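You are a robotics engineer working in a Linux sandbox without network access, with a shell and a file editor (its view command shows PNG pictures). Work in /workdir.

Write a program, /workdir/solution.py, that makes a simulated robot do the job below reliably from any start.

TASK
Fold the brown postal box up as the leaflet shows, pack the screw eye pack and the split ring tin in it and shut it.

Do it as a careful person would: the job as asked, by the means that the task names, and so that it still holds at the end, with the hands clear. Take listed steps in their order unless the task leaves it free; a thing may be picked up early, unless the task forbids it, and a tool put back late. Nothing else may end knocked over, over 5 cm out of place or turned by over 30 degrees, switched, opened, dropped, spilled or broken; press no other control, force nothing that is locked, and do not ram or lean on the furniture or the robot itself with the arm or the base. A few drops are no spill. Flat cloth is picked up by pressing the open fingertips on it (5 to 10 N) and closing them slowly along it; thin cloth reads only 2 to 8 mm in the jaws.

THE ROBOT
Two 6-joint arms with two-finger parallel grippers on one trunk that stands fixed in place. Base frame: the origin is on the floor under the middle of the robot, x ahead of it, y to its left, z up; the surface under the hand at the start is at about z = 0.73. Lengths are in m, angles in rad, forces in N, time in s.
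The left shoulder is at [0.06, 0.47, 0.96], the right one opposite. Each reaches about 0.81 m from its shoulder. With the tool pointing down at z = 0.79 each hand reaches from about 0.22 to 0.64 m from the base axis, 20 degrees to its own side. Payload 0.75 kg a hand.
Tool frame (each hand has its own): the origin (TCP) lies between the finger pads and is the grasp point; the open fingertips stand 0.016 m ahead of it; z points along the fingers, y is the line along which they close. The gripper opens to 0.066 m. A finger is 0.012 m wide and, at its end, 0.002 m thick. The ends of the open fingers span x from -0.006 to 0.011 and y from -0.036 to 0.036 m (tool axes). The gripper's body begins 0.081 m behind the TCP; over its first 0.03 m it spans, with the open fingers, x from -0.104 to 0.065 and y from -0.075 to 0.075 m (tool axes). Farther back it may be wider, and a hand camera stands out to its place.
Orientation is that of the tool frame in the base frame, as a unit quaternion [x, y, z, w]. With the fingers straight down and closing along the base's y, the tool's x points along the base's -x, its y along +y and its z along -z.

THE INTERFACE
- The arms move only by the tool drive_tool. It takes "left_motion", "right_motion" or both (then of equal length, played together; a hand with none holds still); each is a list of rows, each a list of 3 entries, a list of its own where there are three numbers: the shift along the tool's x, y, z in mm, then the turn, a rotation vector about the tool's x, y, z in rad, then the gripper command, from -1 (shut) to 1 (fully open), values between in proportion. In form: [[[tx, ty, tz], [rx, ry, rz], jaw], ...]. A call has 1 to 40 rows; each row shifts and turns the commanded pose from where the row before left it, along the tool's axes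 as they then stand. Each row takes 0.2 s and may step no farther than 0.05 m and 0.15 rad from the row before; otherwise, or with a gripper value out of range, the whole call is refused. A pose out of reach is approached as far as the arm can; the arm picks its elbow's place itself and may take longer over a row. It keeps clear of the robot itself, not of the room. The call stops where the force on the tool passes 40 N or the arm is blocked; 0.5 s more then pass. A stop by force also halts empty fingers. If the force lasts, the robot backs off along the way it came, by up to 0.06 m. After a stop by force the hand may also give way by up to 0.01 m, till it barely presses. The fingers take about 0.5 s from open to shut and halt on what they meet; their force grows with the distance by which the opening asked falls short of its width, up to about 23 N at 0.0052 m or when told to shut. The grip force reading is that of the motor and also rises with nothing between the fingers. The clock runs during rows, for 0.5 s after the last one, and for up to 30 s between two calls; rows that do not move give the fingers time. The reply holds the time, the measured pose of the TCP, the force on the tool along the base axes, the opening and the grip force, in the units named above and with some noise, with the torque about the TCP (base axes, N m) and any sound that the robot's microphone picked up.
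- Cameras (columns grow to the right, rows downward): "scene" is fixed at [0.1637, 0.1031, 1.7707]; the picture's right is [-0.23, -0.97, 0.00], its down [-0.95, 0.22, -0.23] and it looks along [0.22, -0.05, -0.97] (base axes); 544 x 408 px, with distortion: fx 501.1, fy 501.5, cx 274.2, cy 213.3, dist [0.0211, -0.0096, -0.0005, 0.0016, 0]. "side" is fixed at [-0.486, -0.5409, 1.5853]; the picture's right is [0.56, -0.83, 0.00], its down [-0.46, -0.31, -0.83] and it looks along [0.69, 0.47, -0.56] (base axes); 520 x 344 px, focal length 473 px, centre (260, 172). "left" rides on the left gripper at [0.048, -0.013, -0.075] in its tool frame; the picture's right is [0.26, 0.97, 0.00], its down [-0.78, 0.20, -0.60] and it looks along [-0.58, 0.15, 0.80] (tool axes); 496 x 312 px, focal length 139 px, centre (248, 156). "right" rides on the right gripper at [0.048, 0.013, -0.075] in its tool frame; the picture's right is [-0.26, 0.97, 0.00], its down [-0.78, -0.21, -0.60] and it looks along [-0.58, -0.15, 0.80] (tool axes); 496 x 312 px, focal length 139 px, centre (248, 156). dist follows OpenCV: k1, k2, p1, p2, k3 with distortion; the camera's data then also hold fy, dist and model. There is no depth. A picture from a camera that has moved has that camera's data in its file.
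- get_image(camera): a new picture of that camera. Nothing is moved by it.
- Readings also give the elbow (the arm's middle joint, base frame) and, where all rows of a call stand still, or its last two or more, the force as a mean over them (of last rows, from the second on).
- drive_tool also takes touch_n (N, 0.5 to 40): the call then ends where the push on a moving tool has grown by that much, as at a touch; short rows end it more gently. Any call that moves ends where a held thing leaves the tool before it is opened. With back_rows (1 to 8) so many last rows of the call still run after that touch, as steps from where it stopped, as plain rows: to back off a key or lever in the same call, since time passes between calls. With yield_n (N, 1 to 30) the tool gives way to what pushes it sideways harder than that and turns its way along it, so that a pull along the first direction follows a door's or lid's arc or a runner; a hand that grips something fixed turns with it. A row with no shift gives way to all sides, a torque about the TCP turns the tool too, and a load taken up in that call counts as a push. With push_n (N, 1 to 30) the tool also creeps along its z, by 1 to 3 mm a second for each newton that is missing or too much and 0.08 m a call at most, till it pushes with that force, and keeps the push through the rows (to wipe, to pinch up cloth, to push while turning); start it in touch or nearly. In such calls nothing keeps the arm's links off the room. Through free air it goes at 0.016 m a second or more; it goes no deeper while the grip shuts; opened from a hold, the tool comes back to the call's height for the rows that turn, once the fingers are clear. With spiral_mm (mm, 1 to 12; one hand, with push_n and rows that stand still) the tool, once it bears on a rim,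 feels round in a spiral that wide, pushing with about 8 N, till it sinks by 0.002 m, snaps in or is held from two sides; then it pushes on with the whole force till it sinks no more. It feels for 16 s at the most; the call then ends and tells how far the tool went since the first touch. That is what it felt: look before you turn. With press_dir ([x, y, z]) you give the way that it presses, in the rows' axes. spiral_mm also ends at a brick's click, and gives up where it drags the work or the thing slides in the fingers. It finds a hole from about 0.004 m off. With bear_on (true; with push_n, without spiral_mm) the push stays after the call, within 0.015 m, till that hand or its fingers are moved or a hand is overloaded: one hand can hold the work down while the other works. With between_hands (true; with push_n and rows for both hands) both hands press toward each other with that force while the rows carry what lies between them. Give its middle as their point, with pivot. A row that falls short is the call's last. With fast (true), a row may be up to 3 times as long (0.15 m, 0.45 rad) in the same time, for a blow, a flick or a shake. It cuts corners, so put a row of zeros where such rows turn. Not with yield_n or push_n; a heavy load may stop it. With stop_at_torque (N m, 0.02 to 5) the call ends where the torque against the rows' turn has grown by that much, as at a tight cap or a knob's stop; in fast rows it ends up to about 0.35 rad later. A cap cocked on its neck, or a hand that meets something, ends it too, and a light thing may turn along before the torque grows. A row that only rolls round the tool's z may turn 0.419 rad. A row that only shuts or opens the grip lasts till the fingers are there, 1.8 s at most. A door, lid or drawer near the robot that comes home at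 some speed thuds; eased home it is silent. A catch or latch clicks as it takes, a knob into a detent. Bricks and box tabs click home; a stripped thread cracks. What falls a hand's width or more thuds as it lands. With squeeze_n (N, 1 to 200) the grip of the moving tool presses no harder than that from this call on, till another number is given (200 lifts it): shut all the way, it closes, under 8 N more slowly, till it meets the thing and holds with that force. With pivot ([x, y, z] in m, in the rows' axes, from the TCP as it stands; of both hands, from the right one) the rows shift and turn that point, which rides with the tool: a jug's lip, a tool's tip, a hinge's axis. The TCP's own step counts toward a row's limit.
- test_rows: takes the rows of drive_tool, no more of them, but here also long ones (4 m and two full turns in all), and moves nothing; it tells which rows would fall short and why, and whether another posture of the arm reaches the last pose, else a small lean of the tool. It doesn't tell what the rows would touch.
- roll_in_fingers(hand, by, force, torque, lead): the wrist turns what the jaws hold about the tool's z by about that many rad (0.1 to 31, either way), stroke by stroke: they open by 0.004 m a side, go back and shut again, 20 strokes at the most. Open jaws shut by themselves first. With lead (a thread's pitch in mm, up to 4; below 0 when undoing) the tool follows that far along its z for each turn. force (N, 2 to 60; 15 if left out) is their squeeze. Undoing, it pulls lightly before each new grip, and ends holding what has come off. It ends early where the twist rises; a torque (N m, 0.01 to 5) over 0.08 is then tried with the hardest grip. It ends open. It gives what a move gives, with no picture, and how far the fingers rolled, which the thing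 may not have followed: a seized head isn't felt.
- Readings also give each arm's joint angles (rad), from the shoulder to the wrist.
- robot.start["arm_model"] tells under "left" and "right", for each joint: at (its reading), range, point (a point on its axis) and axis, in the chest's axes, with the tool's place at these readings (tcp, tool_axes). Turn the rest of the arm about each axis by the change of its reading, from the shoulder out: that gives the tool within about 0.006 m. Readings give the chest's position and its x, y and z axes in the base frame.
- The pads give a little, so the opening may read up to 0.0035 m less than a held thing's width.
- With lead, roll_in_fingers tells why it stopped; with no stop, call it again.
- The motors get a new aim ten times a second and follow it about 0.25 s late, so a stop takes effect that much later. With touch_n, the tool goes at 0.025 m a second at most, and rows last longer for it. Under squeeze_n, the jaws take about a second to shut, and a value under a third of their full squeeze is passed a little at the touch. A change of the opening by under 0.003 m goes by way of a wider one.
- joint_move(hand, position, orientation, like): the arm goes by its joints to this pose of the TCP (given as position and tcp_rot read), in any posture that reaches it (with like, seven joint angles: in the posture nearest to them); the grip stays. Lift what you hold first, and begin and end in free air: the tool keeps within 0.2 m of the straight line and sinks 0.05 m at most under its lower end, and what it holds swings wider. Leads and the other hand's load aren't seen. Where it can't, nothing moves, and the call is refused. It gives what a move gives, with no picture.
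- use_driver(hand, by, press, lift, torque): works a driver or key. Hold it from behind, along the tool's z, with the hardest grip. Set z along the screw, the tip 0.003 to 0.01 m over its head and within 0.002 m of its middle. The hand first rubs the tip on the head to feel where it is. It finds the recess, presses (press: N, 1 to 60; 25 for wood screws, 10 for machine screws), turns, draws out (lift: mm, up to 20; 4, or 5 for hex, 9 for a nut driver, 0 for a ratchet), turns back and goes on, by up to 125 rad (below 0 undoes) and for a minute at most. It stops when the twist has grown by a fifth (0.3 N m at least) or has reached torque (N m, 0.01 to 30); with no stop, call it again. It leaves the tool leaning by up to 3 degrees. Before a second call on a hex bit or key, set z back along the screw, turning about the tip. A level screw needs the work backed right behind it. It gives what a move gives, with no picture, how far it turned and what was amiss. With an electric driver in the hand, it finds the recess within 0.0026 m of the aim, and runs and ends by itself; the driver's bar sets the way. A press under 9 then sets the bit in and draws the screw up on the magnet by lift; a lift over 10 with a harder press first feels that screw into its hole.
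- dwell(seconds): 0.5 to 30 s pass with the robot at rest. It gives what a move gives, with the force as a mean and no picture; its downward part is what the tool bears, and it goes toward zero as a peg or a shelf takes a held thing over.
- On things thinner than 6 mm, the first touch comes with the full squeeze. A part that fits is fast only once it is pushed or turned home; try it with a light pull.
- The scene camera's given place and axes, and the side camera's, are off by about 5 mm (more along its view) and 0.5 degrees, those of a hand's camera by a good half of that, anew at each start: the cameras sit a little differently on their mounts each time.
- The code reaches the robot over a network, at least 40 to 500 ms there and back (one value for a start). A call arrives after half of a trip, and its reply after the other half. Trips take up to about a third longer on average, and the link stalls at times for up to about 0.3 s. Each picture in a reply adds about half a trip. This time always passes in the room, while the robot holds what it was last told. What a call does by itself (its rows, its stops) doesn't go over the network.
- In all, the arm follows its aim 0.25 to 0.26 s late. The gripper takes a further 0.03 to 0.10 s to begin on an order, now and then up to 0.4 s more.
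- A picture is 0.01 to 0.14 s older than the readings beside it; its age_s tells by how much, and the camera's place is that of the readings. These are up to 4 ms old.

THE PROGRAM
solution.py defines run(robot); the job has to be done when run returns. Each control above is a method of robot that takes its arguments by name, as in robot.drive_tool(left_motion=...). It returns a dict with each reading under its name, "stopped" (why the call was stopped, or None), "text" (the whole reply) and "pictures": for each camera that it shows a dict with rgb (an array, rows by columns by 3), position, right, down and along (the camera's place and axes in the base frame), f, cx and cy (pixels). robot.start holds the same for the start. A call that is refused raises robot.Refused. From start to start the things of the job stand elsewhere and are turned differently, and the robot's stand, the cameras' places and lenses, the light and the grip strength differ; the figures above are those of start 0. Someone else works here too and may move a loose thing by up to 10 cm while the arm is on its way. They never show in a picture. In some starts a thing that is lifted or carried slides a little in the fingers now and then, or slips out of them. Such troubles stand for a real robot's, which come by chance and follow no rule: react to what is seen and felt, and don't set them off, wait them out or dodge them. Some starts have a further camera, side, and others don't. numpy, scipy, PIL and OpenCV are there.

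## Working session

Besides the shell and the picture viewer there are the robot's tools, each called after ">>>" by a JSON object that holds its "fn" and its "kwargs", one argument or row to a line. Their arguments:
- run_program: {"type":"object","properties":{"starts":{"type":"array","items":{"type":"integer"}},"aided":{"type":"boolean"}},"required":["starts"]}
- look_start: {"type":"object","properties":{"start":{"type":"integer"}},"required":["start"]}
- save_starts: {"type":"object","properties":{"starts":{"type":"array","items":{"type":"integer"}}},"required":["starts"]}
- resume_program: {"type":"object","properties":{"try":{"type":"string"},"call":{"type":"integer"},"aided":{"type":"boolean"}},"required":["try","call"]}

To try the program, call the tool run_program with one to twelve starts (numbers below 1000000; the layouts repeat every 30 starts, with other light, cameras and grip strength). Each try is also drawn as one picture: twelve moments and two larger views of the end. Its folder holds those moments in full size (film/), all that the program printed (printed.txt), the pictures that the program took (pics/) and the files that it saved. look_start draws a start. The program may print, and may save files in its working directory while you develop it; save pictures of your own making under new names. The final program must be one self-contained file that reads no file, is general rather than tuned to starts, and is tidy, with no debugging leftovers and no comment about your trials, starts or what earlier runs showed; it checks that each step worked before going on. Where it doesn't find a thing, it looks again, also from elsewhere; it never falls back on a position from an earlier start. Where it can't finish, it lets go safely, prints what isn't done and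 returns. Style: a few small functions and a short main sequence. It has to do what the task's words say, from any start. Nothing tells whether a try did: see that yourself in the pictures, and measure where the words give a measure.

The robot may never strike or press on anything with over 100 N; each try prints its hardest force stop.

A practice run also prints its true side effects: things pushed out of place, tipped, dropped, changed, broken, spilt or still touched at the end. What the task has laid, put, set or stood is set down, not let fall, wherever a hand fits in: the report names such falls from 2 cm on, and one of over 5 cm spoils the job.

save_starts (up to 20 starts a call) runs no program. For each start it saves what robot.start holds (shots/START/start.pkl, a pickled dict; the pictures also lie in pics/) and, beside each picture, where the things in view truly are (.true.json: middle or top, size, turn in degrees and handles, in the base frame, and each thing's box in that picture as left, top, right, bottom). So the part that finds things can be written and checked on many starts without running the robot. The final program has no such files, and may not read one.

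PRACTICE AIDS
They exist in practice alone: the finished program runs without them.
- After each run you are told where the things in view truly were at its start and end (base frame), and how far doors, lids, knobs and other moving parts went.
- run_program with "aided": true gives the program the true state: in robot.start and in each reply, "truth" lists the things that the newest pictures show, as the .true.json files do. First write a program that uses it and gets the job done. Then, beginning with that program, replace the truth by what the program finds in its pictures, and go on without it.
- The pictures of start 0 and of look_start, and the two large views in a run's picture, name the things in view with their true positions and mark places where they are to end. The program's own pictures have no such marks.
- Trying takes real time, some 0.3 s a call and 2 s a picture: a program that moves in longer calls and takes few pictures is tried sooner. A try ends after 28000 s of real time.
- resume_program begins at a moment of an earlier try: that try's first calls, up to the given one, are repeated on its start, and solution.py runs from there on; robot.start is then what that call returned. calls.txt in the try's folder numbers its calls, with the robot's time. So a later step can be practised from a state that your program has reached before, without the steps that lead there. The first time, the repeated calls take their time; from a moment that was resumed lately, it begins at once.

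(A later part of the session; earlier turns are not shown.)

```bash
cd /workdir; cat src/a_model.py src/b_vision.py
```

```text
"""Fold a postal box from its flat blank, pack two things in it and shut it.

Lengths are in mm. The box frame lies on the table under the middle of the box's base: X points
toward the robot, Y toward the lid, Z up. It is mirrored where the lid lies to the left, so that
the same moves serve with the hands' parts exchanged.
"""
from collections import namedtuple

import cv2
import numpy as np
from scipy.ndimage import map_coordinates
from scipy.optimize import least_squares
from scipy.spatial.transform import Rotation

X, Y, Z = np.eye(3)
TABLE = 730.0


class Failed(Exception):
    """A step of the job could not be done."""


def unit(v):
    return np.asarray(v, float) / np.linalg.norm(v)


def rot(v):
    return cv2.Rodrigues(np.asarray(v, float))[0]


def rotvec(R):
    return Rotation.from_matrix(R).as_rotvec()


def axes(along, across):
    """Tool axes with z along one direction and y as near as may be to the other."""
    z = unit(along)
    y = unit(across - z * np.dot(across, z))
    return np.column_stack([np.cross(y, z), y, z])


def polar(degrees):
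    return np.array([np.cos(np.radians(degrees)), np.sin(np.radians(degrees))])


# ---------------------------------------------------------------------------------- the arms

SIDE = {"left": 1, "right": -1}
UPPER_ARM, FOREARM, HAND = np.array([60.0, 0, 300]), 300.0, 199.7
FLANGE = np.array([[0, 0, 1.0], [0, 1, 0], [-1, 0, 0]])
LIMITS = np.array([[-3.05, -1.81, 0.04, -3.05, -1.83, -3.05], [3.05, 1.22, 3.1, 3.05, 2.19, 3.05]])
SOFTNESS = np.array([13, 3.4, 3.4, 12, 16, 40]) * 1e-6  # rad per N mm
TIP = np.array([3.0, 0, 16])


def shoulder(side):
    return np.array([60.0, 470 * side, 960])


def chain(side, q):
    """The tool's place and axes, and a point and the direction of each joint's axis."""
    waist = rot(-side * q[0] * Z)
    upper = waist @ rot(q[1] * Y)
    fore = upper @ rot((q[2] - np.pi / 2) * Y)
    rolled = fore @ rot(-side * q[3] * X)
    R = rolled @ rot(q[4] * Y) @ rot(-side * q[5] * X) @ FLANGE
    elbow = shoulder(side) + upper @ UPPER_ARM
    wrist = elbow + FOREARM * fore[:, 0]
    points = [shoulder(side)] * 2 + [elbow] + [wrist] * 3
    turns = [-side * Z, waist[:, 1], waist[:, 1], -side * fore[:, 0], rolled[:, 1], -side * R[:, 2]]
    return wrist + HAND * R[:, 2], R, np.array(points), np.array(turns)


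def forward(side, q):
    return chain(side, q)[:2]


def inverse(side, p, R):
    """The joint angles that give this pose, with the elbow up and the wrist bent down."""
    w = p - HAND * R[:, 2] - shoulder(side)
    upper, crank = np.linalg.norm(UPPER_ARM), np.arctan2(UPPER_ARM[0], UPPER_ARM[2])
    cosine = (w @ w - upper ** 2 - FOREARM ** 2) / (2 * upper * FOREARM)
    if abs(cosine) > 1:
        raise Failed(f"a hand cannot reach {p.round()}")
    heading, bend = np.arctan2(w[1], w[0]), np.arccos(cosine)
    lift = np.arctan2(np.hypot(w[0], w[1]), w[2]) - crank
    lift -= np.arctan2(FOREARM * np.sin(bend), upper + FOREARM * cosine)
    M = (rot(heading * Z) @ rot((lift + bend + crank - np.pi / 2) * Y)).T @ R @ FLANGE.T
    q = np.array([-side * heading, lift, bend + crank, -side * np.arctan2(M[1, 0], -M[2, 0]),
                  np.arccos(np.clip(M[0, 0], -1, 1)), -side * np.arctan2(M[0, 1], M[0, 2])])
    if (q < LIMITS[0]).any() or (q > LIMITS[1]).any():
        raise Failed(f"a hand cannot take its pose at {p.round()}")
    return q


def friction_band(side, q):
    """How far each joint rests from its command after turning up and after turning down."""
    _, R, points, _ = chain(side, q)
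    out = unit((points[3] - points[0]) * [1, 1, 0])
    load = (points[3] + points[2] / 2 - 1.5 * points[0] + 80 * R[:, 2]) @ out / 1000
    return (np.array([-5, 21 * load - 4.4, -1, -1, 0, -2]) / 1000,
            np.array([5, 60 * load, 12.5, 1, 6, 2]) / 1000)


def give(side, q, force):
    """How far each joint yields when the tool exerts this force."""
    p, _, points, turns = chain(side, q)
    return SOFTNESS * (np.cross(turns, p - points) @ force)


# ----------------------------------------------------------------------------------- the box

CARD = 3.0
Panel = namedtuple("Panel", "parent hinge out rim normals")


def panel(parent, hinge, out, corners):
    """A piece of card that points `out` from a crease `hinge` away from the base's middle."""
    corners = np.array(corners, float)
    rim, normals = [], []
    for a, b in zip(corners, np.roll(corners, -1, 0)):
        count = max(2, int(np.linalg.norm(b - a) / 5))
        normal = unit([b[1] - a[1], a[0] - b[0], 0])
        normal *= np.sign(normal[:2] @ (a - corners.mean(0)))
        rim += [[*point, 0] for point in np.linspace(a, b, count + 1)[:-1]]
        normals += [normal] * count
    return Panel(parent, hinge * out + CARD / 2 * Z, out, np.array(rim), np.array(normals))


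def strip(y0, half0, y1, half1):
    return [(half0, y0), (half1, y1), (-half1, y1), (-half0, y0)]


def blank():
    """The panels of the flat blank, each after the one that it hangs on."""
    side = np.array([(96.5, -63), (155.4, -63), (155.4, 63), (96.5, 63)])
    ear = np.array([(99, 63), (153.5, 63), (153.5, 103.2), (143.4, 123.2), (99, 123.2)])
    wing = np.array([(91.5, 132.8), (106.1, 136.1), (119.5, 147.9), (132, 166.1), (142.9, 187.8),
                     (142.9, 222), (91.5, 242.5)])
    panels = {
        "base": panel(None, 0, X, strip(-66.5, 96.5, 66.5, 96.5)),
        "front wall": panel("base", 66.5, -Y, strip(-66.5, 96.5, -125.5, 96.5)),
        "wall top": panel("front wall", 125.5, -Y, strip(-125.5, 93.7, -132, 93.7)),
        "inner wall": panel("wall top", 132, -Y, strip(-132, 93.7, -189.6, 90.8)),
        "back wall": panel("base", 66.5, Y, strip(66.5, 96.5, 126, 96.5)),
        "lid": panel("back wall", 126, Y, strip(126, 91.5, 248.5, 91.5)),
        "flap": panel("lid", 248.5, Y, strip(248.5, 87.3, 299.4, 75.4))}
    for name, s in (("near", 1), ("far", -1)):
        panels[f"{name} side"] = panel("base", 96.5, s * X, side * [s, 1])
        panels[f"{name} front ear"] = panel(f"{name} side", 63, -Y, ear * [s, -1])
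        panels[f"{name} back ear"] = panel(f"{name} side", 63, Y, ear * [s, 1])
        panels[f"{name} wing"] = panel("lid", 91.5, s * X, wing * [s, 1])
    return panels


PANELS = blank()


def box_frame(state):
    """Axes and origin of the box frame."""
    x, y, turn = state["place"]
    return rot(np.radians(turn) * Z) * [state["mirror"], 1, 1], np.array([x, y, TABLE])


def panel_poses(state):
    """For each panel, the rotation and shift that take it from the flat blank to where it is."""
    poses = {"base": box_frame(state)}
    for name, part in PANELS.items():
        if part.parent:
            R, t = poses[part.parent]
            fold = rot(np.radians(state[name]) * np.array([part.out[1], -part.out[0], 0]))
            poses[name] = R @ fold, t + R @ (part.hinge - fold @ part.hinge)
    return poses


# ------------------------------------------------------------------------------ the pictures
# The state is a dict: "place" (x, y, turn) and "mirror" of the box, each crease's angle under its
# panel's name, "scene" (that camera's shift and turn) and, for each hand, the errors of its six
# joint readings followed by the shift and turn of its camera on the mount.

View = namedtuple("View", "name rgb cardness focal centre origin axes joints")
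Edges = namedtuple("Edges", "view owners points normals pixels")
ARM_SPREAD = np.array([0.03, 0.02, 0.02, 0.06, 0.06, 0.06, 2, 2, 3, 0.005, 0.005, 0.005])
SCENE_SPREAD = np.array([4, 4, 8, 0.008, 0.008, 0.008])
FINGER = np.array([(19.08, 53.52, -35), (7.88, 33.33, 16.42), (-1.72, 32.86, 15.16),
                   (-18.65, 37.25, -35)])


def make_view(name, picture, joints=None):
    """An undistorted picture with its camera; a hand camera's place is in the tool frame."""
    rgb, focal = np.asarray(picture["rgb"], np.float32), picture["f"]
    if "dist" in picture:
        lens = [np.array([[focal, 0, picture["cx"]], [0, fy, picture["cy"]], [0, 0, 1]])
                for fy in (picture["fy"], focal)]
        rgb = cv2.undistort(rgb, lens[0], np.array(picture["dist"], float), None, lens[1])
    if name in SIDE:
        origin = np.array([48.0, -13 * SIDE[name], -75])
        frame = axes([-0.577, 0.153 * SIDE[name], 0.802], [0.2565 * SIDE[name], 0.9665, 0])
        frame = np.column_stack([frame[:, 1], -frame[:, 0], frame[:, 2]])
    else:
        origin = 1000 * np.array(picture["position"])
        frame = np.column_stack([picture[k] for k in ("right", "down", "along")])
    cardness = np.clip((redness(rgb) - 0.03) * 10, -1, 1) * (rgb.max(-1) > 45)
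    centre = np.array([picture["cx"], picture["cy"]]) - 0.5
    return View(name, rgb, cardness, focal, centre, origin, frame, joints)


def redness(rgb):
    """Above zero on brown card, below zero on the green table."""
    return (rgb[..., 0] - rgb[..., 1]) / (rgb.max(-1) + 10)


def tool_pose(view, state):
    return forward(SIDE[view.name], view.joints + state[view.name][:6])


def camera(view, state):
    error = state[view.name][-6:]
    origin, frame = view.origin + error[:3], rot(error[3:]) @ view.axes
    if view.name in SIDE:
        p, R = tool_pose(view, state)
        return p + R @ origin, R @ frame
    return origin, frame


def project(view, state, points):
    """Pixels of these points; those behind the camera go far off the picture."""
    origin, frame = camera(view, state)
    d = (points - origin) @ frame
    return view.centre + view.focal * d[..., :2] / np.maximum(d[..., 2:], 2)


def sample(image, pixels, outside=0.0):
    at = [pixels[..., 1], pixels[..., 0]]
    if image.ndim == 3:
        return np.stack([sample(layer, pixels, outside) for layer in np.moveaxis(image, 2, 0)], -1)
    return map_coordinates(image, at, order=1, cval=outside)


RIM = np.vstack([part.rim for part in PANELS.values()])
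RIM_NORMALS = np.vstack([part.normals for part in PANELS.values()])
RIM_OWNERS = np.repeat(np.arange(len(PANELS)), [len(part.rim) for part in PANELS.values()])


def placed(poses, owners, points):
    """Points of the flat blank, moved along with the panels that own them."""
    R, t = (np.array(part)[owners] for part in zip(*poses.values()))
    return np.einsum("nij,...nj->...ni", R, points) + t


def silhouette(view, state):
    """The pixels that the box would cover."""
    mask = np.zeros(view.cardness.shape, np.float32)
    faces = placed(panel_poses(state), RIM_OWNERS, np.stack([RIM, RIM + CARD * Z]))
    pixels = np.round(16 * project(view, state, faces)).astype(np.int32)
    for owner in range(len(PANELS)):
        hull = cv2.convexHull(pixels[:, RIM_OWNERS == owner].reshape(-1, 2))
        cv2.fillConvexPoly(mask, hull, 1.0, shift=4)
    return mask


def overlap(views, state):
    """How well the box as believed covers card and spares the table, in pixels."""
    return sum(float((silhouette(view, state) * view.cardness).sum()) for view in views)


def choose(views, state, options):
    """Adopt whichever of these changes to the state fits the pictures best."""
    state.update(max(options, key=lambda option: overlap(views, {**state, **option})))


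def find_steps(view, level, pixels, normals, reach):
    """Where `level` falls most steeply along each normal, and the colours before and after."""
    along = np.arange(-reach - 3, reach + 3.1, 0.5)
    colours = sample(view.rgb, pixels[:, None] + normals[:, None] * along[:, None])
    values, rows = level(colours), np.arange(len(pixels))[:, None]
    best = (values[:, 4:-8] - values[:, 8:-4]).argmax(1)
    window = best[:, None] + np.arange(13)
    values, colours = values[rows, window], colours[rows, window]
    share = np.clip((values - values[:, -1:]) / (values[:, :1] - values[:, -1:] + 1e-6), 0, 1)
    offset = along[best] + 0.5 * (share.sum(1) - 0.5)
    return pixels + normals * offset[:, None], colours[:, 0], colours[:, -1]


def picture_normals(view, state, points, tangents, outward):
    """Pixels of edge points, and the edges' normals in the picture on the outward side."""
    pixels = project(view, state, points)
    run = project(view, state, tangents) - pixels
    normals = run[..., ::-1] * [1, -1] / (np.linalg.norm(run, axis=-1, keepdims=True) + 1e-9)
    sign = np.sign(((project(view, state, outward) - pixels) * normals).sum(-1, keepdims=True))
    return pixels, normals * sign


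def card_edges(view, state, reach):
    """Points of the box's outline, matched with steps from card to table in the picture."""
    poses = panel_poses(state)
    pixels, normals = picture_normals(view, state, *placed(poses, RIM_OWNERS, np.stack(
        [RIM, RIM + np.cross(Z, RIM_NORMALS), RIM + RIM_NORMALS])))
    upper = project(view, state, placed(poses, RIM_OWNERS, RIM + CARD * Z))
    raised = ((upper - pixels) * normals).sum(1, keepdims=True) > 0
    pixels, points = np.where(raised, upper, pixels), RIM + raised * CARD * Z
    free = sample(silhouette(view, state), pixels + 3 * normals, 1.0) == 0
    found, inside, outside = find_steps(view, lambda c: c[..., 0] - c[..., 1], pixels, normals, reach)
    good = (free & (redness(inside) > 0.07) & (redness(outside) < 0.02) & (inside.max(1) > 40)
            & (redness(inside) - redness(outside) > 0.15) & (outside.max(1) > 0.35 * inside.max(1)))
    return Edges(view, RIM_OWNERS[good], points[good], normals[good], found[good])


def finger_edges(view, state, reach):
    """Points of the open fingers' outline, matched with steps from dark to bright."""
    spans = ((0.2, 0.92, 14), (0.25, 0.75, 5), (0.06, 0.8, 14))
    rows = [(m * (a + t * (b - a)), m * (b - a) / 100, m * (a + t * (b - a) - FINGER.mean(0)) / 100)
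            for m in ([1, 1, 1], [1, -1, 1])
            for a, b, span in zip(FINGER, FINGER[1:], spans) for t in np.linspace(*span)]
    points, tangents, outward = np.moveaxis(rows, 1, 0)
    p, R = tool_pose(view, state)
    pixels, normals = picture_normals(
        view, state, *(p + np.stack([points, points + tangents, points + outward]) @ R.T))
    found, inside, outside = find_steps(view, lambda c: -c.mean(-1), pixels, normals, reach)
    good = outside.mean(1) > 1.6 * inside.mean(1) + 8
    return Edges(view, None, points[good], normals[good], found[good])


def misfit(matches, state):
    """Distances, in pixels, between the edges as believed and as seen."""
    poses, errors = panel_poses(state), []
    for view, owners, points, normals, pixels in matches:
        if owners is None:
            p, R = tool_pose(view, state)
            points, weight = p + points @ R.T, 2
        else:
            points, weight = placed(poses, owners, points), 1
        errors.append(weight * ((project(view, state, points) - pixels) * normals).sum(1))
    return np.concatenate(errors)


def fit(views, state, spreads, prior=None, reaches=(8, 4, 2), finders=(card_edges,)):
    """Adjust the named parts of the state to the edges seen; returns how many edge points agree."""
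    prior = {**state, **(prior or {})}
    mean = np.hstack([prior[name] for name in spreads])
    spread = np.hstack(list(spreads.values()))
    cuts = np.cumsum([np.size(value) for value in spreads.values()])[:-1]

    def unpack(x):
        parts = np.split(mean + x * spread, cuts)
        return {name: part if len(part) > 1 else part[0] for name, part in zip(spreads, parts)}

    def residuals(x):
        errors = misfit(matches, {**state, **unpack(x)}) / scale
        return np.r_[np.sign(errors) * np.sqrt(np.log1p(errors ** 2)), x]

    x = (np.hstack([state[name] for name in spreads]) - mean) / spread
    for reach in reaches:
        matches = [find(view, state, reach) for view in views for find in finders
                   if find is card_edges or view.name in SIDE]
        scale = max(0.6, reach / 4)
        x = least_squares(residuals, x, max_nfev=12, ftol=1e-4).x
        state.update(unpack(x))
    return int((abs(misfit(matches, state)) < 1).sum())


CELL = 4.0
GRID = np.stack(np.meshgrid(np.arange(0, 900, CELL), np.arange(-750, 750, CELL)), -1)


def from_above(view, state, image, height):
    """A picture's values on the grid of the table, for things of this height."""
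    points = np.dstack([GRID, np.full(GRID.shape[:2], TABLE + height)])
    return sample(image, project(view, state, points))


def template(outlines, turn, margin):
    """Weights that favour the inside of these outlines and disfavour a band round them."""
    half = int((max(np.linalg.norm(o, axis=1).max() for o in outlines) + margin) / CELL) + 2
    inside = np.zeros((2 * half + 1,) * 2, np.float32)
    for outline in outlines:
        cells = outline[:, :2] @ rot(np.radians(turn) * Z)[:2, :2].T / CELL + half
        cv2.fillPoly(inside, [np.round(16 * cells).astype(np.int32)], 1.0, shift=4)
    width = 2 * int(margin / CELL) + 1
    band = cv2.dilate(inside, cv2.getStructuringElement(cv2.MORPH_ELLIPSE, (width, width))) - inside
    return (inside / inside.sum() - band / band.sum()) / 2


def best_match(evidence, outlines, turns, margin):
    """Score and place (x, y, turn) where the outlines fit the map of evidence best."""
    found = []
    for turn in turns:
        scores = cv2.filter2D(evidence, -1, template(outlines, turn, margin),
                              borderType=cv2.BORDER_CONSTANT)
        cell = np.unravel_index(scores.argmax(), scores.shape)
        found.append((scores[cell], np.r_[GRID[cell], turn]))
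    return max(found, key=lambda match: match[0])


def new_state():
    state = {name: 0.0 for name, part in PANELS.items() if part.parent}
    state.update(place=np.zeros(3), mirror=1, scene=np.zeros(6), left=np.zeros(12), right=np.zeros(12))
    return state


def find_blank(views, state):
    """Search the whole table for the flat blank; returns how many edge points agree."""
    evidence = sum(from_above(view, state, view.cardness, CARD) for view in views) / len(views)
    _, state["place"] = best_match(evidence, [part.rim for part in PANELS.values()], range(0, 360, 4), 20)
    state["mirror"] = 1 if polar(state["place"][2])[0] < 0 else -1
    return fit(views, state, {"place": [20, 20, 5]})
```

```bash
cd /workdir; cat src/c_motion.py src/d_setup.py src/e_drag.py src/f_fold.py src/g_roll.py
```

```text
# ------------------------------------------------------------------------------------ moving
# A Key is where a tool is meant to be, with its jaw command and the force that it is to exert.
# It is reached along a straight line in steps of `step` mm a row, or by the joints if that is None.
# A Stance is a way to hold the tool in the box frame; `finger` picks the fingertip that is steered
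# (0 for the point between them).

Key = namedtuple("Key", "p R jaw force step")
Stance = namedtuple("Stance", "along across jaw finger")
STROKE = 66.0


class Stopped(Failed):
    """A move was cut short."""


class Arm:
    def __init__(self, name, state):
        self.name, self.side, self.state = name, SIDE[name], state
        self.joints = self.read_pose = self.width = self.told = self.aim = None

    def read(self, reply):
        self.read_pose = (1000 * np.array(reply[f"{self.name}_position"]),
                          Rotation.from_quat(reply[f"{self.name}_tcp_rot"]).as_matrix())
        self.joints = np.delete(reply[f"{self.name}_joint angles"], 2)
        self.width = 1000 * reply[f"{self.name}_grip_width"]

    def offsets(self):
        return self.state[self.name][:6]

    def pose(self):
        return forward(self.side, self.joints + self.offsets())

    def restart(self, told, jaw):
        """Go on from where the arm is, which was commanded to the pose `told`."""
        self.told, self.aim = told, Key(*self.pose(), jaw, np.zeros(3), None)

    def waypoints(self, keys):
        """True joint angles, jaw command and force for each row on the way through these keys."""
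        q, rows = inverse(self.side, *self.aim[:2]), []
        for last, key in zip([self.aim] + keys, keys):
            turn, start = rotvec(last.R.T @ key.R), q
            needs = [1, np.linalg.norm(key.p - last.p) / (key.step or 40), np.linalg.norm(turn) / 0.12,
                     np.linalg.norm(key.force - last.force) / 5, abs(key.jaw - last.jaw) * 1.5]
            if key.step is None:
                goal = inverse(self.side, key.p, key.R)
                needs.append(abs(goal - start).max() / 0.16)
            for t in np.linspace(0, 1, int(np.ceil(max(needs))) + 1)[1:]:
                if key.step is None:
                    q = start + t * (goal - start)
                else:
                    q = inverse(self.side, last.p + t * (key.p - last.p), last.R @ rot(t * turn))
                rows.append((q, last.jaw + t * (key.jaw - last.jaw), last.force + t * (key.force - last.force)))
        return rows

    def commands(self, keys):
        """The poses to command, allowing for the readings' errors, joint friction and softness."""
        lag = self.joints - inverse(self.side, *self.told)
        last, poses = inverse(self.side, *self.aim[:2]), []
        for q, jaw, force in self.waypoints(keys):
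            yielded, (rising, falling) = give(self.side, q, force), friction_band(self.side, q)
            moving = abs(q - last) > 8e-4
            urge, last = np.where(moving, q - last, yielded), np.where(moving, q, last)
            lag = np.where(urge > 8e-4, rising, np.where(urge < -8e-4, falling, np.clip(lag, rising, falling)))
            poses.append((*forward(self.side, q - self.offsets() - lag + yielded), jaw))
        return poses


def relative_rows(start, poses, splits):
    """drive_tool rows from the pose `start` through these poses, each step cut into equal parts."""
    rows = []
    for (p0, R0, *_), (p1, R1, jaw), parts in zip([start] + poses, poses, splits):
        turn = rotvec(R0.T @ R1) / parts
        rows += [[((R0 @ rot(i * turn)).T @ (p1 - p0) / parts).tolist(), turn.tolist(), float(np.clip(jaw, -1, 1))]
                 for i in range(parts)]
    return rows


def parts_needed(start, poses):
    return [int(max(np.linalg.norm(p1 - p0) / 48, np.linalg.norm(rotvec(R0.T @ R1)) / 0.145)) + 1
            for (p0, R0, *_), (p1, R1, _) in zip([start] + poses, poses)]


class Cell:
    """The robot with what is known of its arms, its cameras and the box."""

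    def __init__(self, robot):
        self.robot, self.state = robot, new_state()
        self.arms = [Arm(name, self.state) for name in SIDE]
        self.sounds = ""

    @property
    def front(self):
        """The arm on the side of the box's front wall."""
        return self.arms[self.state["mirror"] < 0]

    @property
    def back(self):
        """The arm on the side of the lid."""
        return self.arms[self.state["mirror"] > 0]

    def read(self, reply):
        for arm in self.arms:
            arm.read(reply)

    def jump(self, arm, p, R):
        """Move by the robot's own joint move, after which the commanded pose is known exactly."""
        like = inverse(arm.side, p, R)
        self.read(self.robot.joint_move(
            hand=arm.name, position=(p / 1000).tolist(), like=np.insert(like, 2, 0).tolist(),
            orientation=Rotation.from_matrix(R).as_quat().tolist()))
        arm.restart((p, R), arm.aim.jaw if arm.aim else 1)

    def move(self, plans, **options):
        """Take each arm through its keys; the arms move together."""
        poses = {arm: arm.commands(keys) for arm, keys in plans.items()}
        length = max(map(len, poses.values()))
        poses = {arm: track + track[-1:] * (length - len(track)) for arm, track in poses.items()}
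        splits = np.max([parts_needed(arm.told, track) for arm, track in poses.items()], 0)
        rows = {f"{arm.name}_motion": relative_rows(arm.told, track, splits) for arm, track in poses.items()}
        for first in range(0, splits.sum(), 40):
            reply = self.robot.drive_tool(**{name: r[first:first + 40] for name, r in rows.items()}, **options)
            self.read(reply)
            if reply["stopped"]:
                for arm in plans:
                    arm.restart(arm.read_pose, np.clip(2 * arm.width / STROKE - 1, -1, 1))
                raise Stopped(reply["stopped"])
        for arm, keys in plans.items():
            arm.told, arm.aim = poses[arm][-1][:2], keys[-1]

    def wait(self, seconds):
        self.read(self.robot.dwell(seconds=seconds))

    def finger_offset(self, finger, width):
        return TIP + self.state["mirror"] * finger * (width / 2 + 1) * Y

    def key(self, stance, tip, step=None, force=(0, 0, 0)):
        """The key that puts the stance's fingertip at this point of the box frame."""
        frame, origin = box_frame(self.state)
        R = axes(frame @ stance.along, self.state["mirror"] * frame @ stance.across)
        offset = self.finger_offset(stance.finger, STROKE * (stance.jaw + 1) / 2)
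        return Key(origin + frame @ tip - R @ offset, R, stance.jaw, frame @ force, step)

    def tip(self, arm, finger=0):
        """Where a fingertip is in the box frame."""
        (frame, origin), (p, R) = box_frame(self.state), arm.pose()
        return (p + R @ self.finger_offset(finger, arm.width) - origin) @ frame

    def view(self, name):
        picture = self.robot.get_image(camera=name)["pictures"][name]
        return make_view(name, picture, next((arm.joints for arm in self.arms if arm.name == name), None))

    def views(self):
        return [self.view(name) for name in ("scene", *SIDE)]


def free_key(p, R, jaw=1, step=None):
    return Key(np.array(p, float), R, jaw, np.zeros(3), step)


def rest_key(arm):
    return free_key([290, 350 * arm.side, 930], axes(-Z, Y))


# ------------------------------------------------------------------------------ getting ready

# From the blank's middle: ahead, toward the hand's own side, height; the tool's lean; its roll.
SURVEY = [((0, 120, 170), (0, -0.2), 0.2), ((20, 100, 90), (-0.05, -0.7), 1.2),
          ((-20, 20, 90), (0.6, -0.05), -0.2), ((0, 200, 80), (-0.3, -0.1), -0.9),
          ((-50, 200, 90), (0, 0.1), 1.3)]


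def survey_key(cell, arm, shift, lean, roll):
    frame, origin = box_frame(cell.state)
    p = origin + 50 * frame[:, 1] + np.multiply(shift, [1, arm.side, 1])
    p[0] = np.clip(p[0], 300, 420)
    R = axes([lean[0], lean[1] * arm.side, -1], rot(-arm.side * roll * Z) @ Y)
    while np.linalg.norm(p - HAND * R[:, 2] - shoulder(arm.side)) > 570:
        p += 10 * unit((shoulder(arm.side) - p) * [1, 1, 0])
    return free_key(p, R)


def rough_offsets(view, state):
    """Bring a hand's first picture near enough to the blank for its edges to be matched."""
    for joint in (4, 3, 5, 0) * 2:
        choose([view], state, [{view.name: state[view.name] + step * np.eye(12)[joint]}
                               for step in np.linspace(-0.08, 0.08, 11) / (3 if joint == 0 else 1)])


def calibrate(cell):
    """Find the blank, and learn the errors of the arms and cameras from pictures of it."""
    state, views = cell.state, [cell.view("scene")]
    state.update(new_state())
    if find_blank(views, state) < 60:
        raise Failed("the flat box is not in sight")
    finders, zero = (card_edges, finger_edges), new_state()
    for arm in cell.arms:
        seen = []
        for station in SURVEY:
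            cell.move({arm: [survey_key(cell, arm, *station)] * 2})
            seen.append(cell.view(arm.name))
            if len(seen) == 1:
                rough_offsets(seen[0], state)
            fit(seen, state, {arm.name: ARM_SPREAD}, {arm.name: zero[arm.name]}, (12, 6, 3), finders)
        cell.move({arm: [rest_key(arm)]})
        views += seen
    spreads = {"left": ARM_SPREAD, "right": ARM_SPREAD, "scene": SCENE_SPREAD}
    agreeing = fit(views, state, {**spreads, "place": [30, 30, 3]}, {name: zero[name] for name in spreads},
                   (4, 3, 2, 2), finders)
    return agreeing


def reaching(arm, tip, across=Y):
    """Tool axes for this fingertip place: upright, or leaning as far as the reach calls for."""
    out = (tip - shoulder(arm.side)) * [1, 1, 0]
    lean = np.clip((np.linalg.norm(out) - 480) / 6, 0, 33)
    return axes(polar(lean) @ [-Z, unit(out)], across)


def tip_key(arm, tip, step=None, force=(0, 0, 0)):
    R = reaching(arm, tip)
    return Key(tip - R @ TIP, R, -1, np.array(force, float), step)


def on_blank(state, place, points):
    frame, origin = box_frame({**state, "place": place})
    return origin + points @ frame.T


def drag_points(cell, arm, goal, lengthwise):
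    """The point of the blank that this hand reaches best at both ends of a drag."""
    points = np.array([(x, y, CARD) for x in (-60, 0, 60) for y in lengthwise])
    best = np.array([370, 170 * arm.side, TABLE])
    costs = [np.linalg.norm((on_blank(cell.state, place, points) - best) * [2, 1, 0], axis=1)
             for place in (cell.state["place"], goal)]
    return points[np.max(costs, 0).argmin()]


def drag(cell, goal, press=8, pull=0.4):
    """Slide the blank to a place under two fingertips."""
    start, plans = cell.state["place"], {}
    change = goal - start
    change[2] = (change[2] + 180) % 360 - 180
    count = int(max(np.linalg.norm(change[:2]) + 4 * abs(change[2]), 30) / 10)
    places = [start + t * change for t in np.linspace(0, 1, count + 1)]
    for arm, lengthwise in ((cell.front, range(-170, -50, 20)), (cell.back, range(130, 285, 20))):
        point = drag_points(cell, arm, goal, lengthwise)
        plans[arm] = [on_blank(cell.state, place, point) for place in places]
    cell.move({arm: [tip_key(arm, tips[0] + 50 * Z), tip_key(arm, tips[0] + 10 * Z, 20)]
               for arm, tips in plans.items()})
    cell.move({arm: [tip_key(arm, tips[0], 4), tip_key(arm, tips[0], 4, -press * Z)]
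               + [tip_key(arm, tip, 50, press * (pull * unit(tip - last) - Z)) for last, tip in zip(tips, tips[1:])]
               for arm, tips in plans.items()})
    cell.move({arm: [tip_key(arm, tips[-1], 4), tip_key(arm, tips[-1] + 90 * Z, 25)] for arm, tips in plans.items()})
    cell.state["place"] = places[-1]


# ------------------------------------------------------------------------------------ folding

# A flat flap: where along its crease it is taken, how far out its edge lies, the crease's length,
# the tool's lean along the crease and the direction of the tool's y.
Flap = namedtuple("Flap", "name shift length crease lean across")
STIFFNESS = 1.5  # N mm of bending moment for each mm of crease
SPRING_BACK = 50  # degrees
TILT = 8


def stance(lean_x, lean_y, across, jaw=-1, finger=0):
    return Stance(np.array([lean_x, lean_y, -1.0]), across, jaw, finger)


def hold(cell, arm, stance, spot, force=22):
    """Press the card on the table with the shut fingers."""
    spot = np.array([*spot, CARD + 3])
    cell.move({arm: [cell.key(stance, spot + 110 * Z), cell.key(stance, spot + 15 * Z, 25),
                     cell.key(stance, spot, 4), cell.key(stance, spot, 4, -force * Z)]})


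def lift_off(cell, arm, height=110):
    """Take the force off and raise the hand straight up."""
    free = arm.aim._replace(force=np.zeros(3))
    cell.move({arm: [free, free._replace(p=free.p + 12 * Z, step=6), free._replace(p=free.p + height * Z, step=30)]})


def outward(flap, degrees):
    """The direction in which a flap points from its crease when folded by this much."""
    return polar(degrees) @ [PANELS[flap.name].out, Z]


def crease_point(flap):
    part = PANELS[flap.name]
    return part.hinge + flap.shift * abs(np.cross(part.out, Z))


def astride(flap, tilt=TILT):
    """Open fingers across a flap, the outer one lower."""
    out = PANELS[flap.name].out
    turn = rot(np.radians(-tilt) * np.cross(out, Z))
    return Stance(turn @ (flap.lean * abs(np.cross(out, Z)) - Z), turn @ flap.across, 1, np.sign(out @ flap.across))


def land(cell, arm, stance, tip):
    cell.move({arm: [cell.key(stance, tip + 80 * Z), cell.key(stance, tip + 9 * Z, 25), cell.key(stance, tip, 2)]})


def flick(cell, arm, flap, press=13):
    """Raise a flat flap by a fingertip's friction on its edge, which leaves it a little bent."""
    stance = astride(flap)

    def edge(angle):
        return crease_point(flap) + (flap.length + 1.5) * outward(flap, angle) + 1.5 * Z

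    out = outward(flap, 0)
    land(cell, arm, stance, edge(0) + 6 * out)
    cell.move({arm: [cell.key(stance, edge(0), 2, -down * Z - share * press * out)
                     for down, share in ((4, 0), (4, 0.4), (4, 0.7), (4, 1), (8, 1), (8, 1), (4, 1))]})
    cell.move({arm: [cell.key(stance, edge(a), 50, -press * outward(flap, a)) for a in range(18, 73, 18)]
               + [cell.key(stance, edge(66), 20), cell.key(stance, edge(66) + 40 * Z, 20)]})


def bend_to(cell, arm, key_at, angle_of, angles, approach=()):
    """Push a flap through these angles, and keep it at the last one till the crease has yielded."""
    cell.move({arm: [*approach, *map(key_at, angles)]})
    asked = peak = angles[-1]
    for _ in range(3):
        asked += np.clip(peak - angle_of(cell.tip(arm)), -4, 8)
        cell.move({arm: [key_at(asked)] * 10})
    cell.peak(arm)


def fold_over(cell, arm, flap, peak, depth=13):
    """Fold a slightly raised flap beyond upright, so that it springs back to about upright."""
    stance, start = astride(flap), cell.state[flap.name]
    radius = flap.length - depth

    def tip_at(angle):
        face = max(angle, 90 - TILT)
        tip = crease_point(flap) + flap.length * outward(flap, angle) - depth * outward(flap, face)
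        return np.maximum(tip - 2.5 * outward(flap, face + 90), [-np.inf, -np.inf, 5])

    def key_at(angle):
        bending = STIFFNESS * flap.crease / radius * np.clip((angle - start) / SPRING_BACK, 0, 1)
        grip = 6 * np.clip((70 - angle) / 40, 0, 1)
        return cell.key(stance, tip_at(angle), 50, bending * outward(flap, angle + 90) - grip * outward(flap, angle))

    def angle_of(_):
        tip = cell.tip(arm, stance.finger) - crease_point(flap)
        return np.degrees(np.arctan2(tip[2], tip @ outward(flap, 0)) + 2.5 / radius)

    land(cell, arm, stance, tip_at(start) + 7 * outward(flap, 0))
    bend_to(cell, arm, key_at, angle_of, [start] * 2 + list(np.linspace(start, peak, 16)))
    cell.move({arm: [cell.key(stance, tip_at(a), 50) for a in np.linspace(peak, 65, 6)]
               + [cell.key(stance, tip_at(65) + 50 * Z, 25)]})


def fold_ear(cell, arm, side, end, finger, start, peak):
    """Swing an ear of a standing side inward with the outer (-1) or, farther, the inner (1) finger."""
    crease, radius = np.array([96.5 * side, 63 * end, 18]), 45

    def pointing(angle):
        return polar(angle) @ [end * Y, -side * X]

    def key_at(angle, rise=0, force=1.8):
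        push, inset = pointing(angle + 90), radius * polar(angle)[1]
        width = min(inset + np.interp(angle, [100, peak], [21, 7]), STROKE) if finger > 0 else 50
        tip = crease + radius * pointing(angle) - (2.5 + 4 * abs(push[1])) * push + rise * Z
        return cell.key(stance(0, -0.45 * end, -end * X, 2 * width / STROKE - 1, finger * side * end), tip, 30,
                        force * np.clip(angle / 90, 0, 1) * push)

    def angle_of(_):
        tip = cell.tip(arm, finger * side * end) - crease
        return 90 + np.degrees(np.arctan2(tip @ pointing(180), tip @ pointing(90)) + 5.5 / radius)

    bend_to(cell, arm, key_at, angle_of, np.linspace(start, peak, 15), [key_at(start, 65)._replace(step=None)])
    cell.move({arm: [key_at(a, force=0) for a in np.linspace(peak, peak / 2 - 10, 6)] + [key_at(peak / 2 - 10, 65, 0)]})


def square_up(cell, arm, side):
    """Nudge a standing side inward, so that its crease's friction keeps it upright."""
    pose, tip = stance(0, 0.3, -Y), np.array([106 * side, -35, 48])
    cell.move({arm: [cell.key(pose, tip + shift, step) for shift, step in (
        ([20 * side, 0, 45], None), ([20 * side, 0, 0], 20), ([-5 * side, 0, 0], 4), ([-5 * side, 0, 0], 4),
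        ([12 * side, 0, 0], 8), ([12 * side, 0, 45], 20))]})


def roll_keys(cell, start):
    """Keys that raise the front wall with the inner finger and roll the inner wall over and down."""
    foot, keys = PANELS["front wall"].hinge, []

    def up(angle):
        return polar(angle) @ [-Y, Z]

    def add(tip, tilt, width, force):
        pose = Stance(-up(90 - tilt), -Y, 2 * width / STROKE - 1, -1)
        keys.append(cell.key(pose, tip, 30, force))

    for angle in np.linspace(start, 90, 10):
        tilt, depth = np.interp(angle, [30, 90], [44, 28]), np.interp(angle, [60, 90], [20, 11])
        tip = foot + 123 * up(angle) - depth * up(max(angle, 115 - tilt)) - 3 * up(angle + 90)
        add(np.maximum(tip, [-np.inf, -np.inf, 6]), tilt, 0,
            2 * min(1, (angle - start) / SPRING_BACK) * up(angle + 90) - 3 * np.clip((70 - angle) / 40, 0, 1) * up(angle))
    path = [(93, roll, 47) for roll in range(10, 71, 10)] + [(90, 76, 45), (87, 80, 44), (84, 84, 43)]
    path += [(np.interp(roll, [110, 170], [84, 89]), roll, np.interp(roll, [110, 180], [43, 52])) for roll in range(90, 181, 10)]
    for wall, roll, radius in path:
        top = foot + 59 * up(wall)
        tip = top + 6.5 * up(wall + roll / 2) + radius * up(wall + roll) - 2.5 * up(wall + roll + 90)
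        width = min(roll, tip[1] - top[1] + np.interp(roll, [100, 150, 180], [14, 3, 1]))
        push = np.interp(roll, [0, 130, 170], [2, 5, 0]) * up(wall + roll + 90)
        add(tip, np.interp(roll, [0, 70], [28, 0]), width, push - np.interp(roll, [120, 170], [0, 6]) * Z)
    return keys
```

```bash
cd /workdir; cat dev/harness.py dev/dry.py dev/plan.py dev/stage.py dev/build.sh; cat tmp/p4.py; cat tmp/dl.py; ls runs | tail -8; ls runs/040*
```

```text
import sys,os,pickle,copy,re,traceback; sys.path.insert(0,'/workdir/dev')
import sol
from sol import *
np.set_printoptions(precision=1,suppress=True,linewidth=200)
def short(n):
    n=n.replace('brown postal box ','').replace('brown postal ','').replace('right ','near ').replace('left ','far ').replace('lid wing','wing').replace('lid flap','flap')
    return n
class Proxy:
    def __init__(s,robot): s._r=robot;s.start=robot.start;s.Refused=robot.Refused;s.calls=0;s.truth={};s.log=[];s.last=None;s.take(robot.start);s.cell=None
    def take(s,r):
        for t in r.get('truth',[]): s.truth[short(t['name'])]=t
        if 'left_force' in r: s.last=r
    def __getattr__(s,name):
        f=getattr(s._r,name)
        def call(**k):
            r=f(**k);s.calls+=1;s.take(r)
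            e=dict(kind=name,args=k,r=r,call=s.calls)
            if name=='get_image' and s.cell: e.update(state=copy.deepcopy(s.cell.state),joints={a.name:a.joints for a in s.cell.arms})
            s.log.append(e)
            bad=[l for l in r['text'].split('\n') if re.search('reach|ound|heard|short|click|thud',l)]
            if r.get('stopped') or bad: print('  !',s.calls,r.get('stopped'),bad)
            return r
        return call
class Dev(Cell):
    dry=False
    def __init__(s,robot,resume=None):
        px=Proxy(robot);Cell.__init__(s,px);s.marks={}
        if resume:
            st=pickle.load(open(f'/workdir/runs/{resume[0]}/marks.pkl','rb'))[resume[1]]
            px.calls,tr,px.last=st.pop('_px');px.truth={**tr,**px.truth};s.__dict__.update(st)
        px.cell=s
        if s.dry: robot.attach(s)
    def mark(s,name):
        d={k:v for k,v in s.__dict__.items() if k not in('robot','marks')}
        d['_px']=(s.robot.calls,s.robot.truth,{k:v for k,v in s.robot.last.items() if k!='pictures'})
        s.marks[name]=copy.deepcopy(d);pickle.dump(s.marks,open('marks.pkl','wb'));print('MARK',name,s.robot.calls,'t',round(s.robot.last['time']))
    def save(s): pickle.dump(s.robot.log,open('log.pkl','wb'))
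    def force(s,arm): return np.array(s.robot.last[arm.name+'_force'])@box_frame(s.state)[0]
    def tplace(s):
        b=s.robot.truth['box'];return np.r_[np.array(b['centre'][:2])*1000,b['yaw']]
    def tangles(s):
        A={n:t['now'] for n,t in s.robot.truth.items() if 'now' in t}
        if s.state['mirror']<0: A={n.replace('near','@').replace('far','near').replace('@','far'):v for n,v in A.items()}
        return A
    def err(s):
        d=s.tplace()-s.state['place'];d[2]=(d[2]+180)%360-180;d[:2]=np.r_[d[:2],0]@box_frame(s.state)[0][:,:2];return d
    def peak(s,arm): pass
    def show(s,tag='',cams=None,sync=False):
        if s.dry: return
        for c in cams if cams is not None else ('scene','left','right') if sync else ('scene',): s.view(c)
        A=s.tangles()
        print(tag,' '.join(f"{''.join(w[0] for w in n.split()) if ' ' in n and 'wing' not in n else n.replace(' ','')}={v:.0f}" for n,v in sorted(A.items()) if abs(v)>.6),'| off',s.err(),'tilt',s.robot.truth['box']['tilt'])
        if sync: s.state.update(A)
def harness(main,resume=None):
    def run(robot):
        c=Dev(robot,resume)
        try: main(c)
        except Failed: print(traceback.format_exc()[-700:])
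        finally: c.save()
    return run
# kinematics-only stand-in for the robot: catches unreachable poses, typos and clashes before a real try
import sys,os; sys.path.insert(0,'/workdir/dev'); os.system('/workdir/dev/build.sh')
import harness,pickle,json,traceback
from sol import *
from scipy.spatial import cKDTree
def boxpts(x0,x1,y0,y1,z0,z1,d=8):
    g=np.stack(np.meshgrid(*[np.linspace(a,b,max(2,int((b-a)/d)+1)) for a,b in((x0,x1),(y0,y1),(z0,z1))]),-1).reshape(-1,3)
    return g[(np.isclose(g,[x0,y0,z0])|np.isclose(g,[x1,y1,z1])).any(1)]
BODY=np.vstack([boxpts(-22,22,-80,80,-108,-75),boxpts(25,65,-25,25,-100,-72),boxpts(-105,-60,-22,22,-127,-85),boxpts(-60,30,-30,30,-200,-108)])
def fingers(w):
    P=[]
    for z,x0,x1,t in [(z,*[np.interp(z,[-75,-50,-35,16],v) for v in([-25,-25,-19,-2],[28,28,19,8],[24,24,21,2])]) for z in np.arange(-74,17,5.)]:
        for s in(1,-1): P+=[[x,s*(w/2+y),z] for x,y in[(x,0) for x in np.linspace(x0,x1,5)]+[(x,t) for x in np.linspace(x0*.5,x1,4)]]
    return np.array(P)
def surface(state):
    out={}
    for n,(R,t) in panel_poses(state).items():
        r=PANELS[n].rim;c=r.mean(0);out[n]=np.vstack([c+(r-c)*k+[0,0,1.5] for k in np.arange(.1,1.01,.1)])@R.T+t
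    return out
class Dry:
    Refused=RuntimeError
    def __init__(s,start):
        s.start=pickle.load(open(f'/workdir/shots/{start}/start.pkl','rb'));s.t=0;s.pics=s.start['pictures'];s.warn={};s.told=None
        tr=json.load(open(f'/workdir/shots/{start}/pics/000_scene.true.json'));s.tr=tr if isinstance(tr,list) else tr.get('things',tr)
        b=[t for t in s.tr if t['name']=='brown postal box'][0];s.true=new_state();s.true['place']=np.r_[np.array(b['centre'][:2])*1000,b['yaw']];s.start['truth']=s.tr
    def attach(s,c):
        s.c=c;s.q={a.name:a.joints if a.joints is not None else np.delete(s.start[a.name+'_joint angles'],2) for a in c.arms}
        s.told={a.name:a.told for a in c.arms};s.j={a.name:a.aim.jaw if a.aim else 1 for a in c.arms};s.cal=c.arms[0].told is not None
    def reply(s):
        r=dict(stopped=None,text='',time=s.t,pictures={})
        for h in SIDE:
            p,R=forward(SIDE[h],s.q[h]);r.update({h+'_position':p/1000,h+'_tcp_rot':Rotation.from_matrix(R).as_quat(),h+'_joint angles':np.insert(s.q[h],2,0),h+'_grip_width':.033*(s.j[h]+1),h+'_force':[0,0,0],h+'_grasp_force':0})
        return r
    def note(s,kind,v,lim):
        if v<lim:
            fr=[f for f in traceback.extract_stack() if f.name not in('move','call','drive_tool','note','check','<module>','run')]
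            k=('/'.join(f'{f.name}:{f.lineno}' for f in fr[-2:]),kind);s.warn[k]=min(s.warn.get(k,1e9),v)
    def check(s,moving,surf):
        P={}
        for a in s.c.arms:
            h=a.name;p,R,pts,_=chain(a.side,s.q[h]+a.offsets());f=fingers(33*(s.j[h]+1));L=np.vstack([BODY,f]);W=L@R.T+p
            arm=np.linspace(pts[2],pts[3],12);P[h]=(W,arm)
            if h not in moving: continue
            far=W[L[:,2]<-12]
            s.note(h+' table',far[:,2].min()-TABLE,6)
            s.note(h+' plate',np.maximum(W[:,0]-165,np.maximum(W[:,2]-835,800-W[:,2])).min(),24)
            s.note(h+' leaflet',(550+(W[:,2]-TABLE)*.6-W[:,0]).min(),0)
            s.note(h+' q5x100',100*abs(s.q[h][4]),22);s.note(h+' limit',100*min((s.q[h]-LIMITS[0]).min(),(LIMITS[1]-s.q[h]).min()),8)
            for n,t in surf.items(): s.note(h+' '+n,t.query(far,distance_upper_bound=10)[0].min(),4)
        (A,a),(B,b)=P.values();tb=cKDTree(B)
        s.note('hands',min(tb.query(A,distance_upper_bound=40)[0].min(),tb.query(a)[0].min()-35,cKDTree(A).query(b)[0].min()-35),18)
    def drive_tool(s,**k):
        M={h:k[h+'_motion'] for h in SIDE if h+'_motion' in k};n=len(next(iter(M.values())));assert all(len(m)==n for m in M.values()) and 1<=n<=40
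        surf={n:cKDTree(p) for n,p in surface(s.c.state).items() if p[:,2].max()>TABLE+8}
        for i in range(n):
            for h,m in M.items():
                t,v,j=m[i];assert np.linalg.norm(t)<=50 and np.linalg.norm(v)<=.15 and abs(j)<=1,(t,v,j)
                p,R=s.told[h];s.told[h]=(p+R@t,R@rot(v));s.j[h]=j
                try: q=inverse(SIDE[h],*s.told[h])
                except Failed: s.note(h+' UNREACHABLE',0,1);continue
                s.note(h+' jointjump',-100*abs(q-s.q[h]).max(),-35)
                s.q[h]=q+np.clip(s.q[h]-q,*friction_band(SIDE[h],q))
            s.check(M,surf)
        s.t+=.9+.2*n;return s.reply()
    def joint_move(s,hand,position,orientation,like=None):
        s.told[hand]=(1000*np.array(position),Rotation.from_quat(orientation).as_matrix());s.q[hand]=inverse(SIDE[hand],*s.told[hand]);s.t+=3;return s.reply()
    def dwell(s,seconds): s.t+=seconds;return s.reply()
    def get_image(s,camera):
        pic=dict(s.pics[camera]);pic.pop('dist',None);st=s.c.state if s.cal else s.true
        m=silhouette(make_view(camera,pic,s.q.get(camera)),st)[...,None];s.t+=.5
        pic['rgb']=cv2.GaussianBlur(m*np.float32([170,130,90])+(1-m)*np.float32([70,110,95]),(0,0),.8)
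        return dict(pictures={camera:pic},text='')
if __name__=='__main__':
    d=Dry(int(sys.argv[1]) if len(sys.argv)>1 else 21);harness.Dev.dry=True
    import sol;sol.give=lambda *a:np.zeros(6)
    def mark(s,n): d.cal=True
    harness.Dev.mark=mark;harness.Dev.save=lambda s:None
    os.makedirs('/tmp/dry',exist_ok=True);os.chdir('/tmp/dry')
    import runpy,io,contextlib
    b=io.StringIO();g=runpy.run_path('/workdir/solution.py')
    try:
        with contextlib.redirect_stdout(b): g['run'](d)
        print('dry ok',round(d.t),'s')
        if 'Failed' in b.getvalue() or len(sys.argv)>2: print(b.getvalue()[-1500:])
    except Exception: print(b.getvalue()[-400:]);print(traceback.format_exc()[-1100:])
    by={}
    for (w,k),v in d.warn.items(): by.setdefault(w,[]).append(f'{k} {v:.0f}')
    for w,v in by.items(): print(' ',w,'; '.join(v))
# offline helpers to choose stances
import sys,itertools; sys.path.insert(0,'/workdir/dev')
from dry import *
np.set_printoptions(precision=2,suppress=True,linewidth=200)
def cell(x=378,y=50,**ang):
    c=Cell(None);c.state['place']=np.array([x,y,180.]);c.state.update({k.replace('_',' '):v for k,v in ang.items()});return c
def cloud(arm,k,tipless=False):
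    L=np.vstack([BODY,fingers(33*(k.jaw+1))])
    if tipless: L=L[L[:,2]<-12]
    return L@k.R.T+k.p
def standing(states,skip=()):
    P=[p for st in states for n,p in surface(st).items() if p[:,2].max()>TABLE+8 and n not in skip]
    return cKDTree(np.vstack(P)) if P else None
def margins(arm,k,other=None,walls=None):
    try: q=inverse(arm.side,k.p,k.R)
    except Failed: return None
    W=cloud(arm,k,True)
    m=dict(q5=q[4]*100-10,lim=100*min((q-LIMITS[0]).min(),(LIMITS[1]-q).min()),reach=605-np.linalg.norm(k.p-HAND*k.R[:,2]-shoulder(arm.side)),table=W[:,2].min()-TABLE+10,
       plate=np.maximum(W[:,0]-165,np.maximum(W[:,2]-835,800-W[:,2])).min()+10)
    if other is not None: m['hands']=other.query(W,distance_upper_bound=80)[0].min()
    if walls is not None: m['walls']=walls.query(W,distance_upper_bound=60)[0].min()*2+8
    return m
def fmt(m): return ' '.join(f'{k}={v:.0f}' for k,v in m.items() if v<60)
def best_hold(c,arm,others,spots,walls=None,n=4,jaw=-1):
    T=cKDTree(np.vstack(others));out=[];sg=-1 if arm is c.back else 1
    for spot in spots:
        for lx,ly,roll in itertools.product(np.arange(-.9,.91,.3),np.arange(.3,1.31,.25),range(0,360,30)):
            st=Stance(np.array([lx,sg*ly,-1]),np.r_[polar(roll),0],jaw,0);m=margins(arm,c.key(st,np.r_[spot,5]),T,walls)
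            if m: out.append((min(m.values()),spot,st.along,roll,m))
    out.sort(key=lambda o:-o[0])
    for o in out[:n]: print('   ',o[1],o[2],o[3],fmt(o[4]))
# run one stage offline from a given state and list the clearances
import sys; sys.path.insert(0,'/workdir/dev')
from plan import *
import harness,sol,io,contextlib
sol.give=lambda *a:np.zeros(6);harness.Dev.dry=True
D=Dry(21)
SIDES={'near side':88,'far side':88}
EARS={**SIDES,**{f'{a} {b} ear':87 for a in('near','far') for b in('front','back')}}
TRAY={**EARS,'front wall':90,'wall top':81,'inner wall':99,'near front ear':90,'far front ear':90}
def stage(fn,place,angles={},skip=('q5x100',)):
    D.warn={};D.t=0;c=harness.Dev(D);c.state.update(angles);c.state['place']=np.array(place,float);D.cal=True
    for a in c.arms: k=rest_key(a);c.jump(a,k.p,k.R)
    try:
        with contextlib.redirect_stdout(io.StringIO()): fn(c)
    except Failed as e: return 'FAILED '+str(e)
    by={}
    for (w,k),v in D.warn.items(): by[k]=min(by.get(k,1e9),v)
    return '; '.join(f'{k} {v:.0f}' for k,v in by.items())
def V(a): return np.r_[polar(a),0]
#!/bin/bash
cd /workdir; cat src/[a-z]_*.py > dev/sol.py
import sys; sys.path.insert(0,'/workdir/dev')
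from stage import *
HB=stance(0,-.6,V(150));HF=stance(0,.6,V(30))
def side(name,x,lean):
    def f(c):
        fl=Flap(name,0,59,126,lean,-X);hold(c,c.back,HB,(x,25));flick(c,c.front,fl);c.state[name]=12;fold_over(c,c.front,fl,152)
    return f
def ears(end):
    def f(c):
        arm,oth,H=((c.back,c.front,HF) if end>0 else (c.front,c.back,HB));hold(c,oth,H,(0,-45*end),15)
        for s in(1,-1): fold_ear(c,arm,s,end,-1,-48,115);fold_ear(c,arm,s,end,1,10,150)
    return f
def roll(c):
    hold(c,c.back,stance(0,-1.05,V(120)),(0,25),24);flick(c,c.front,Flap('front wall',0,123,190,0,-Y));c.move({c.front:roll_keys(c,15)})
for pl in ((418,0,174),(385,20,180),(385,0,180),(375,50,180),(390,30,174)):
    print(pl)
    for n,f,A in (('far',side('far side',45,.6),{}),('near',side('near side',-45,.4),{}),('back ears',ears(1),SIDES),('front ears',ears(-1),SIDES),('roll',roll,EARS)):
        print('   ',n,':',stage(f,pl,A))
import sys,pickle; sys.path.insert(0,'/workdir/dev')
from sol import *
np.set_printoptions(precision=1,suppress=True,linewidth=200)
L=pickle.load(open(f'runs/{sys.argv[1]}/log.pkl','rb'));i0,i1=int(sys.argv[2]),int(sys.argv[3])
for k,e in enumerate(L):
    if not i0<=e['call']<=i1 or e['kind']=='get_image': continue
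    st=next((x['state'] for x in L[k:] if 'state' in x),None);c=Cell(None);c.state.update(st);c.read(e['r'])
    for a in c.arms:
        if a.name+'_motion' in e['args'] or e['kind']!='drive_tool':
            low=min((a.pose()[0]+a.pose()[1]@[x,s*(a.width/2+t),z])[2]-TABLE for x,z in((7.9,16.4),(-1.7,15.2)) for s in(1,-1) for t in(0,2))
            print(e['call'],a.name[0],len(e['args'].get(a.name+'_motion',[])),c.tip(a,1),c.tip(a,-1),'low',round(low,1),np.array(e['r'][a.name+'_force'])@box_frame(st)[0])
033_start21
034_start21
035_start21
036_start21
037_start21
038_start21
039_start21
040_start21
calls.txt
film
film.png
log.pkl
marks.pkl
pics
printed.txt
solution.py
```

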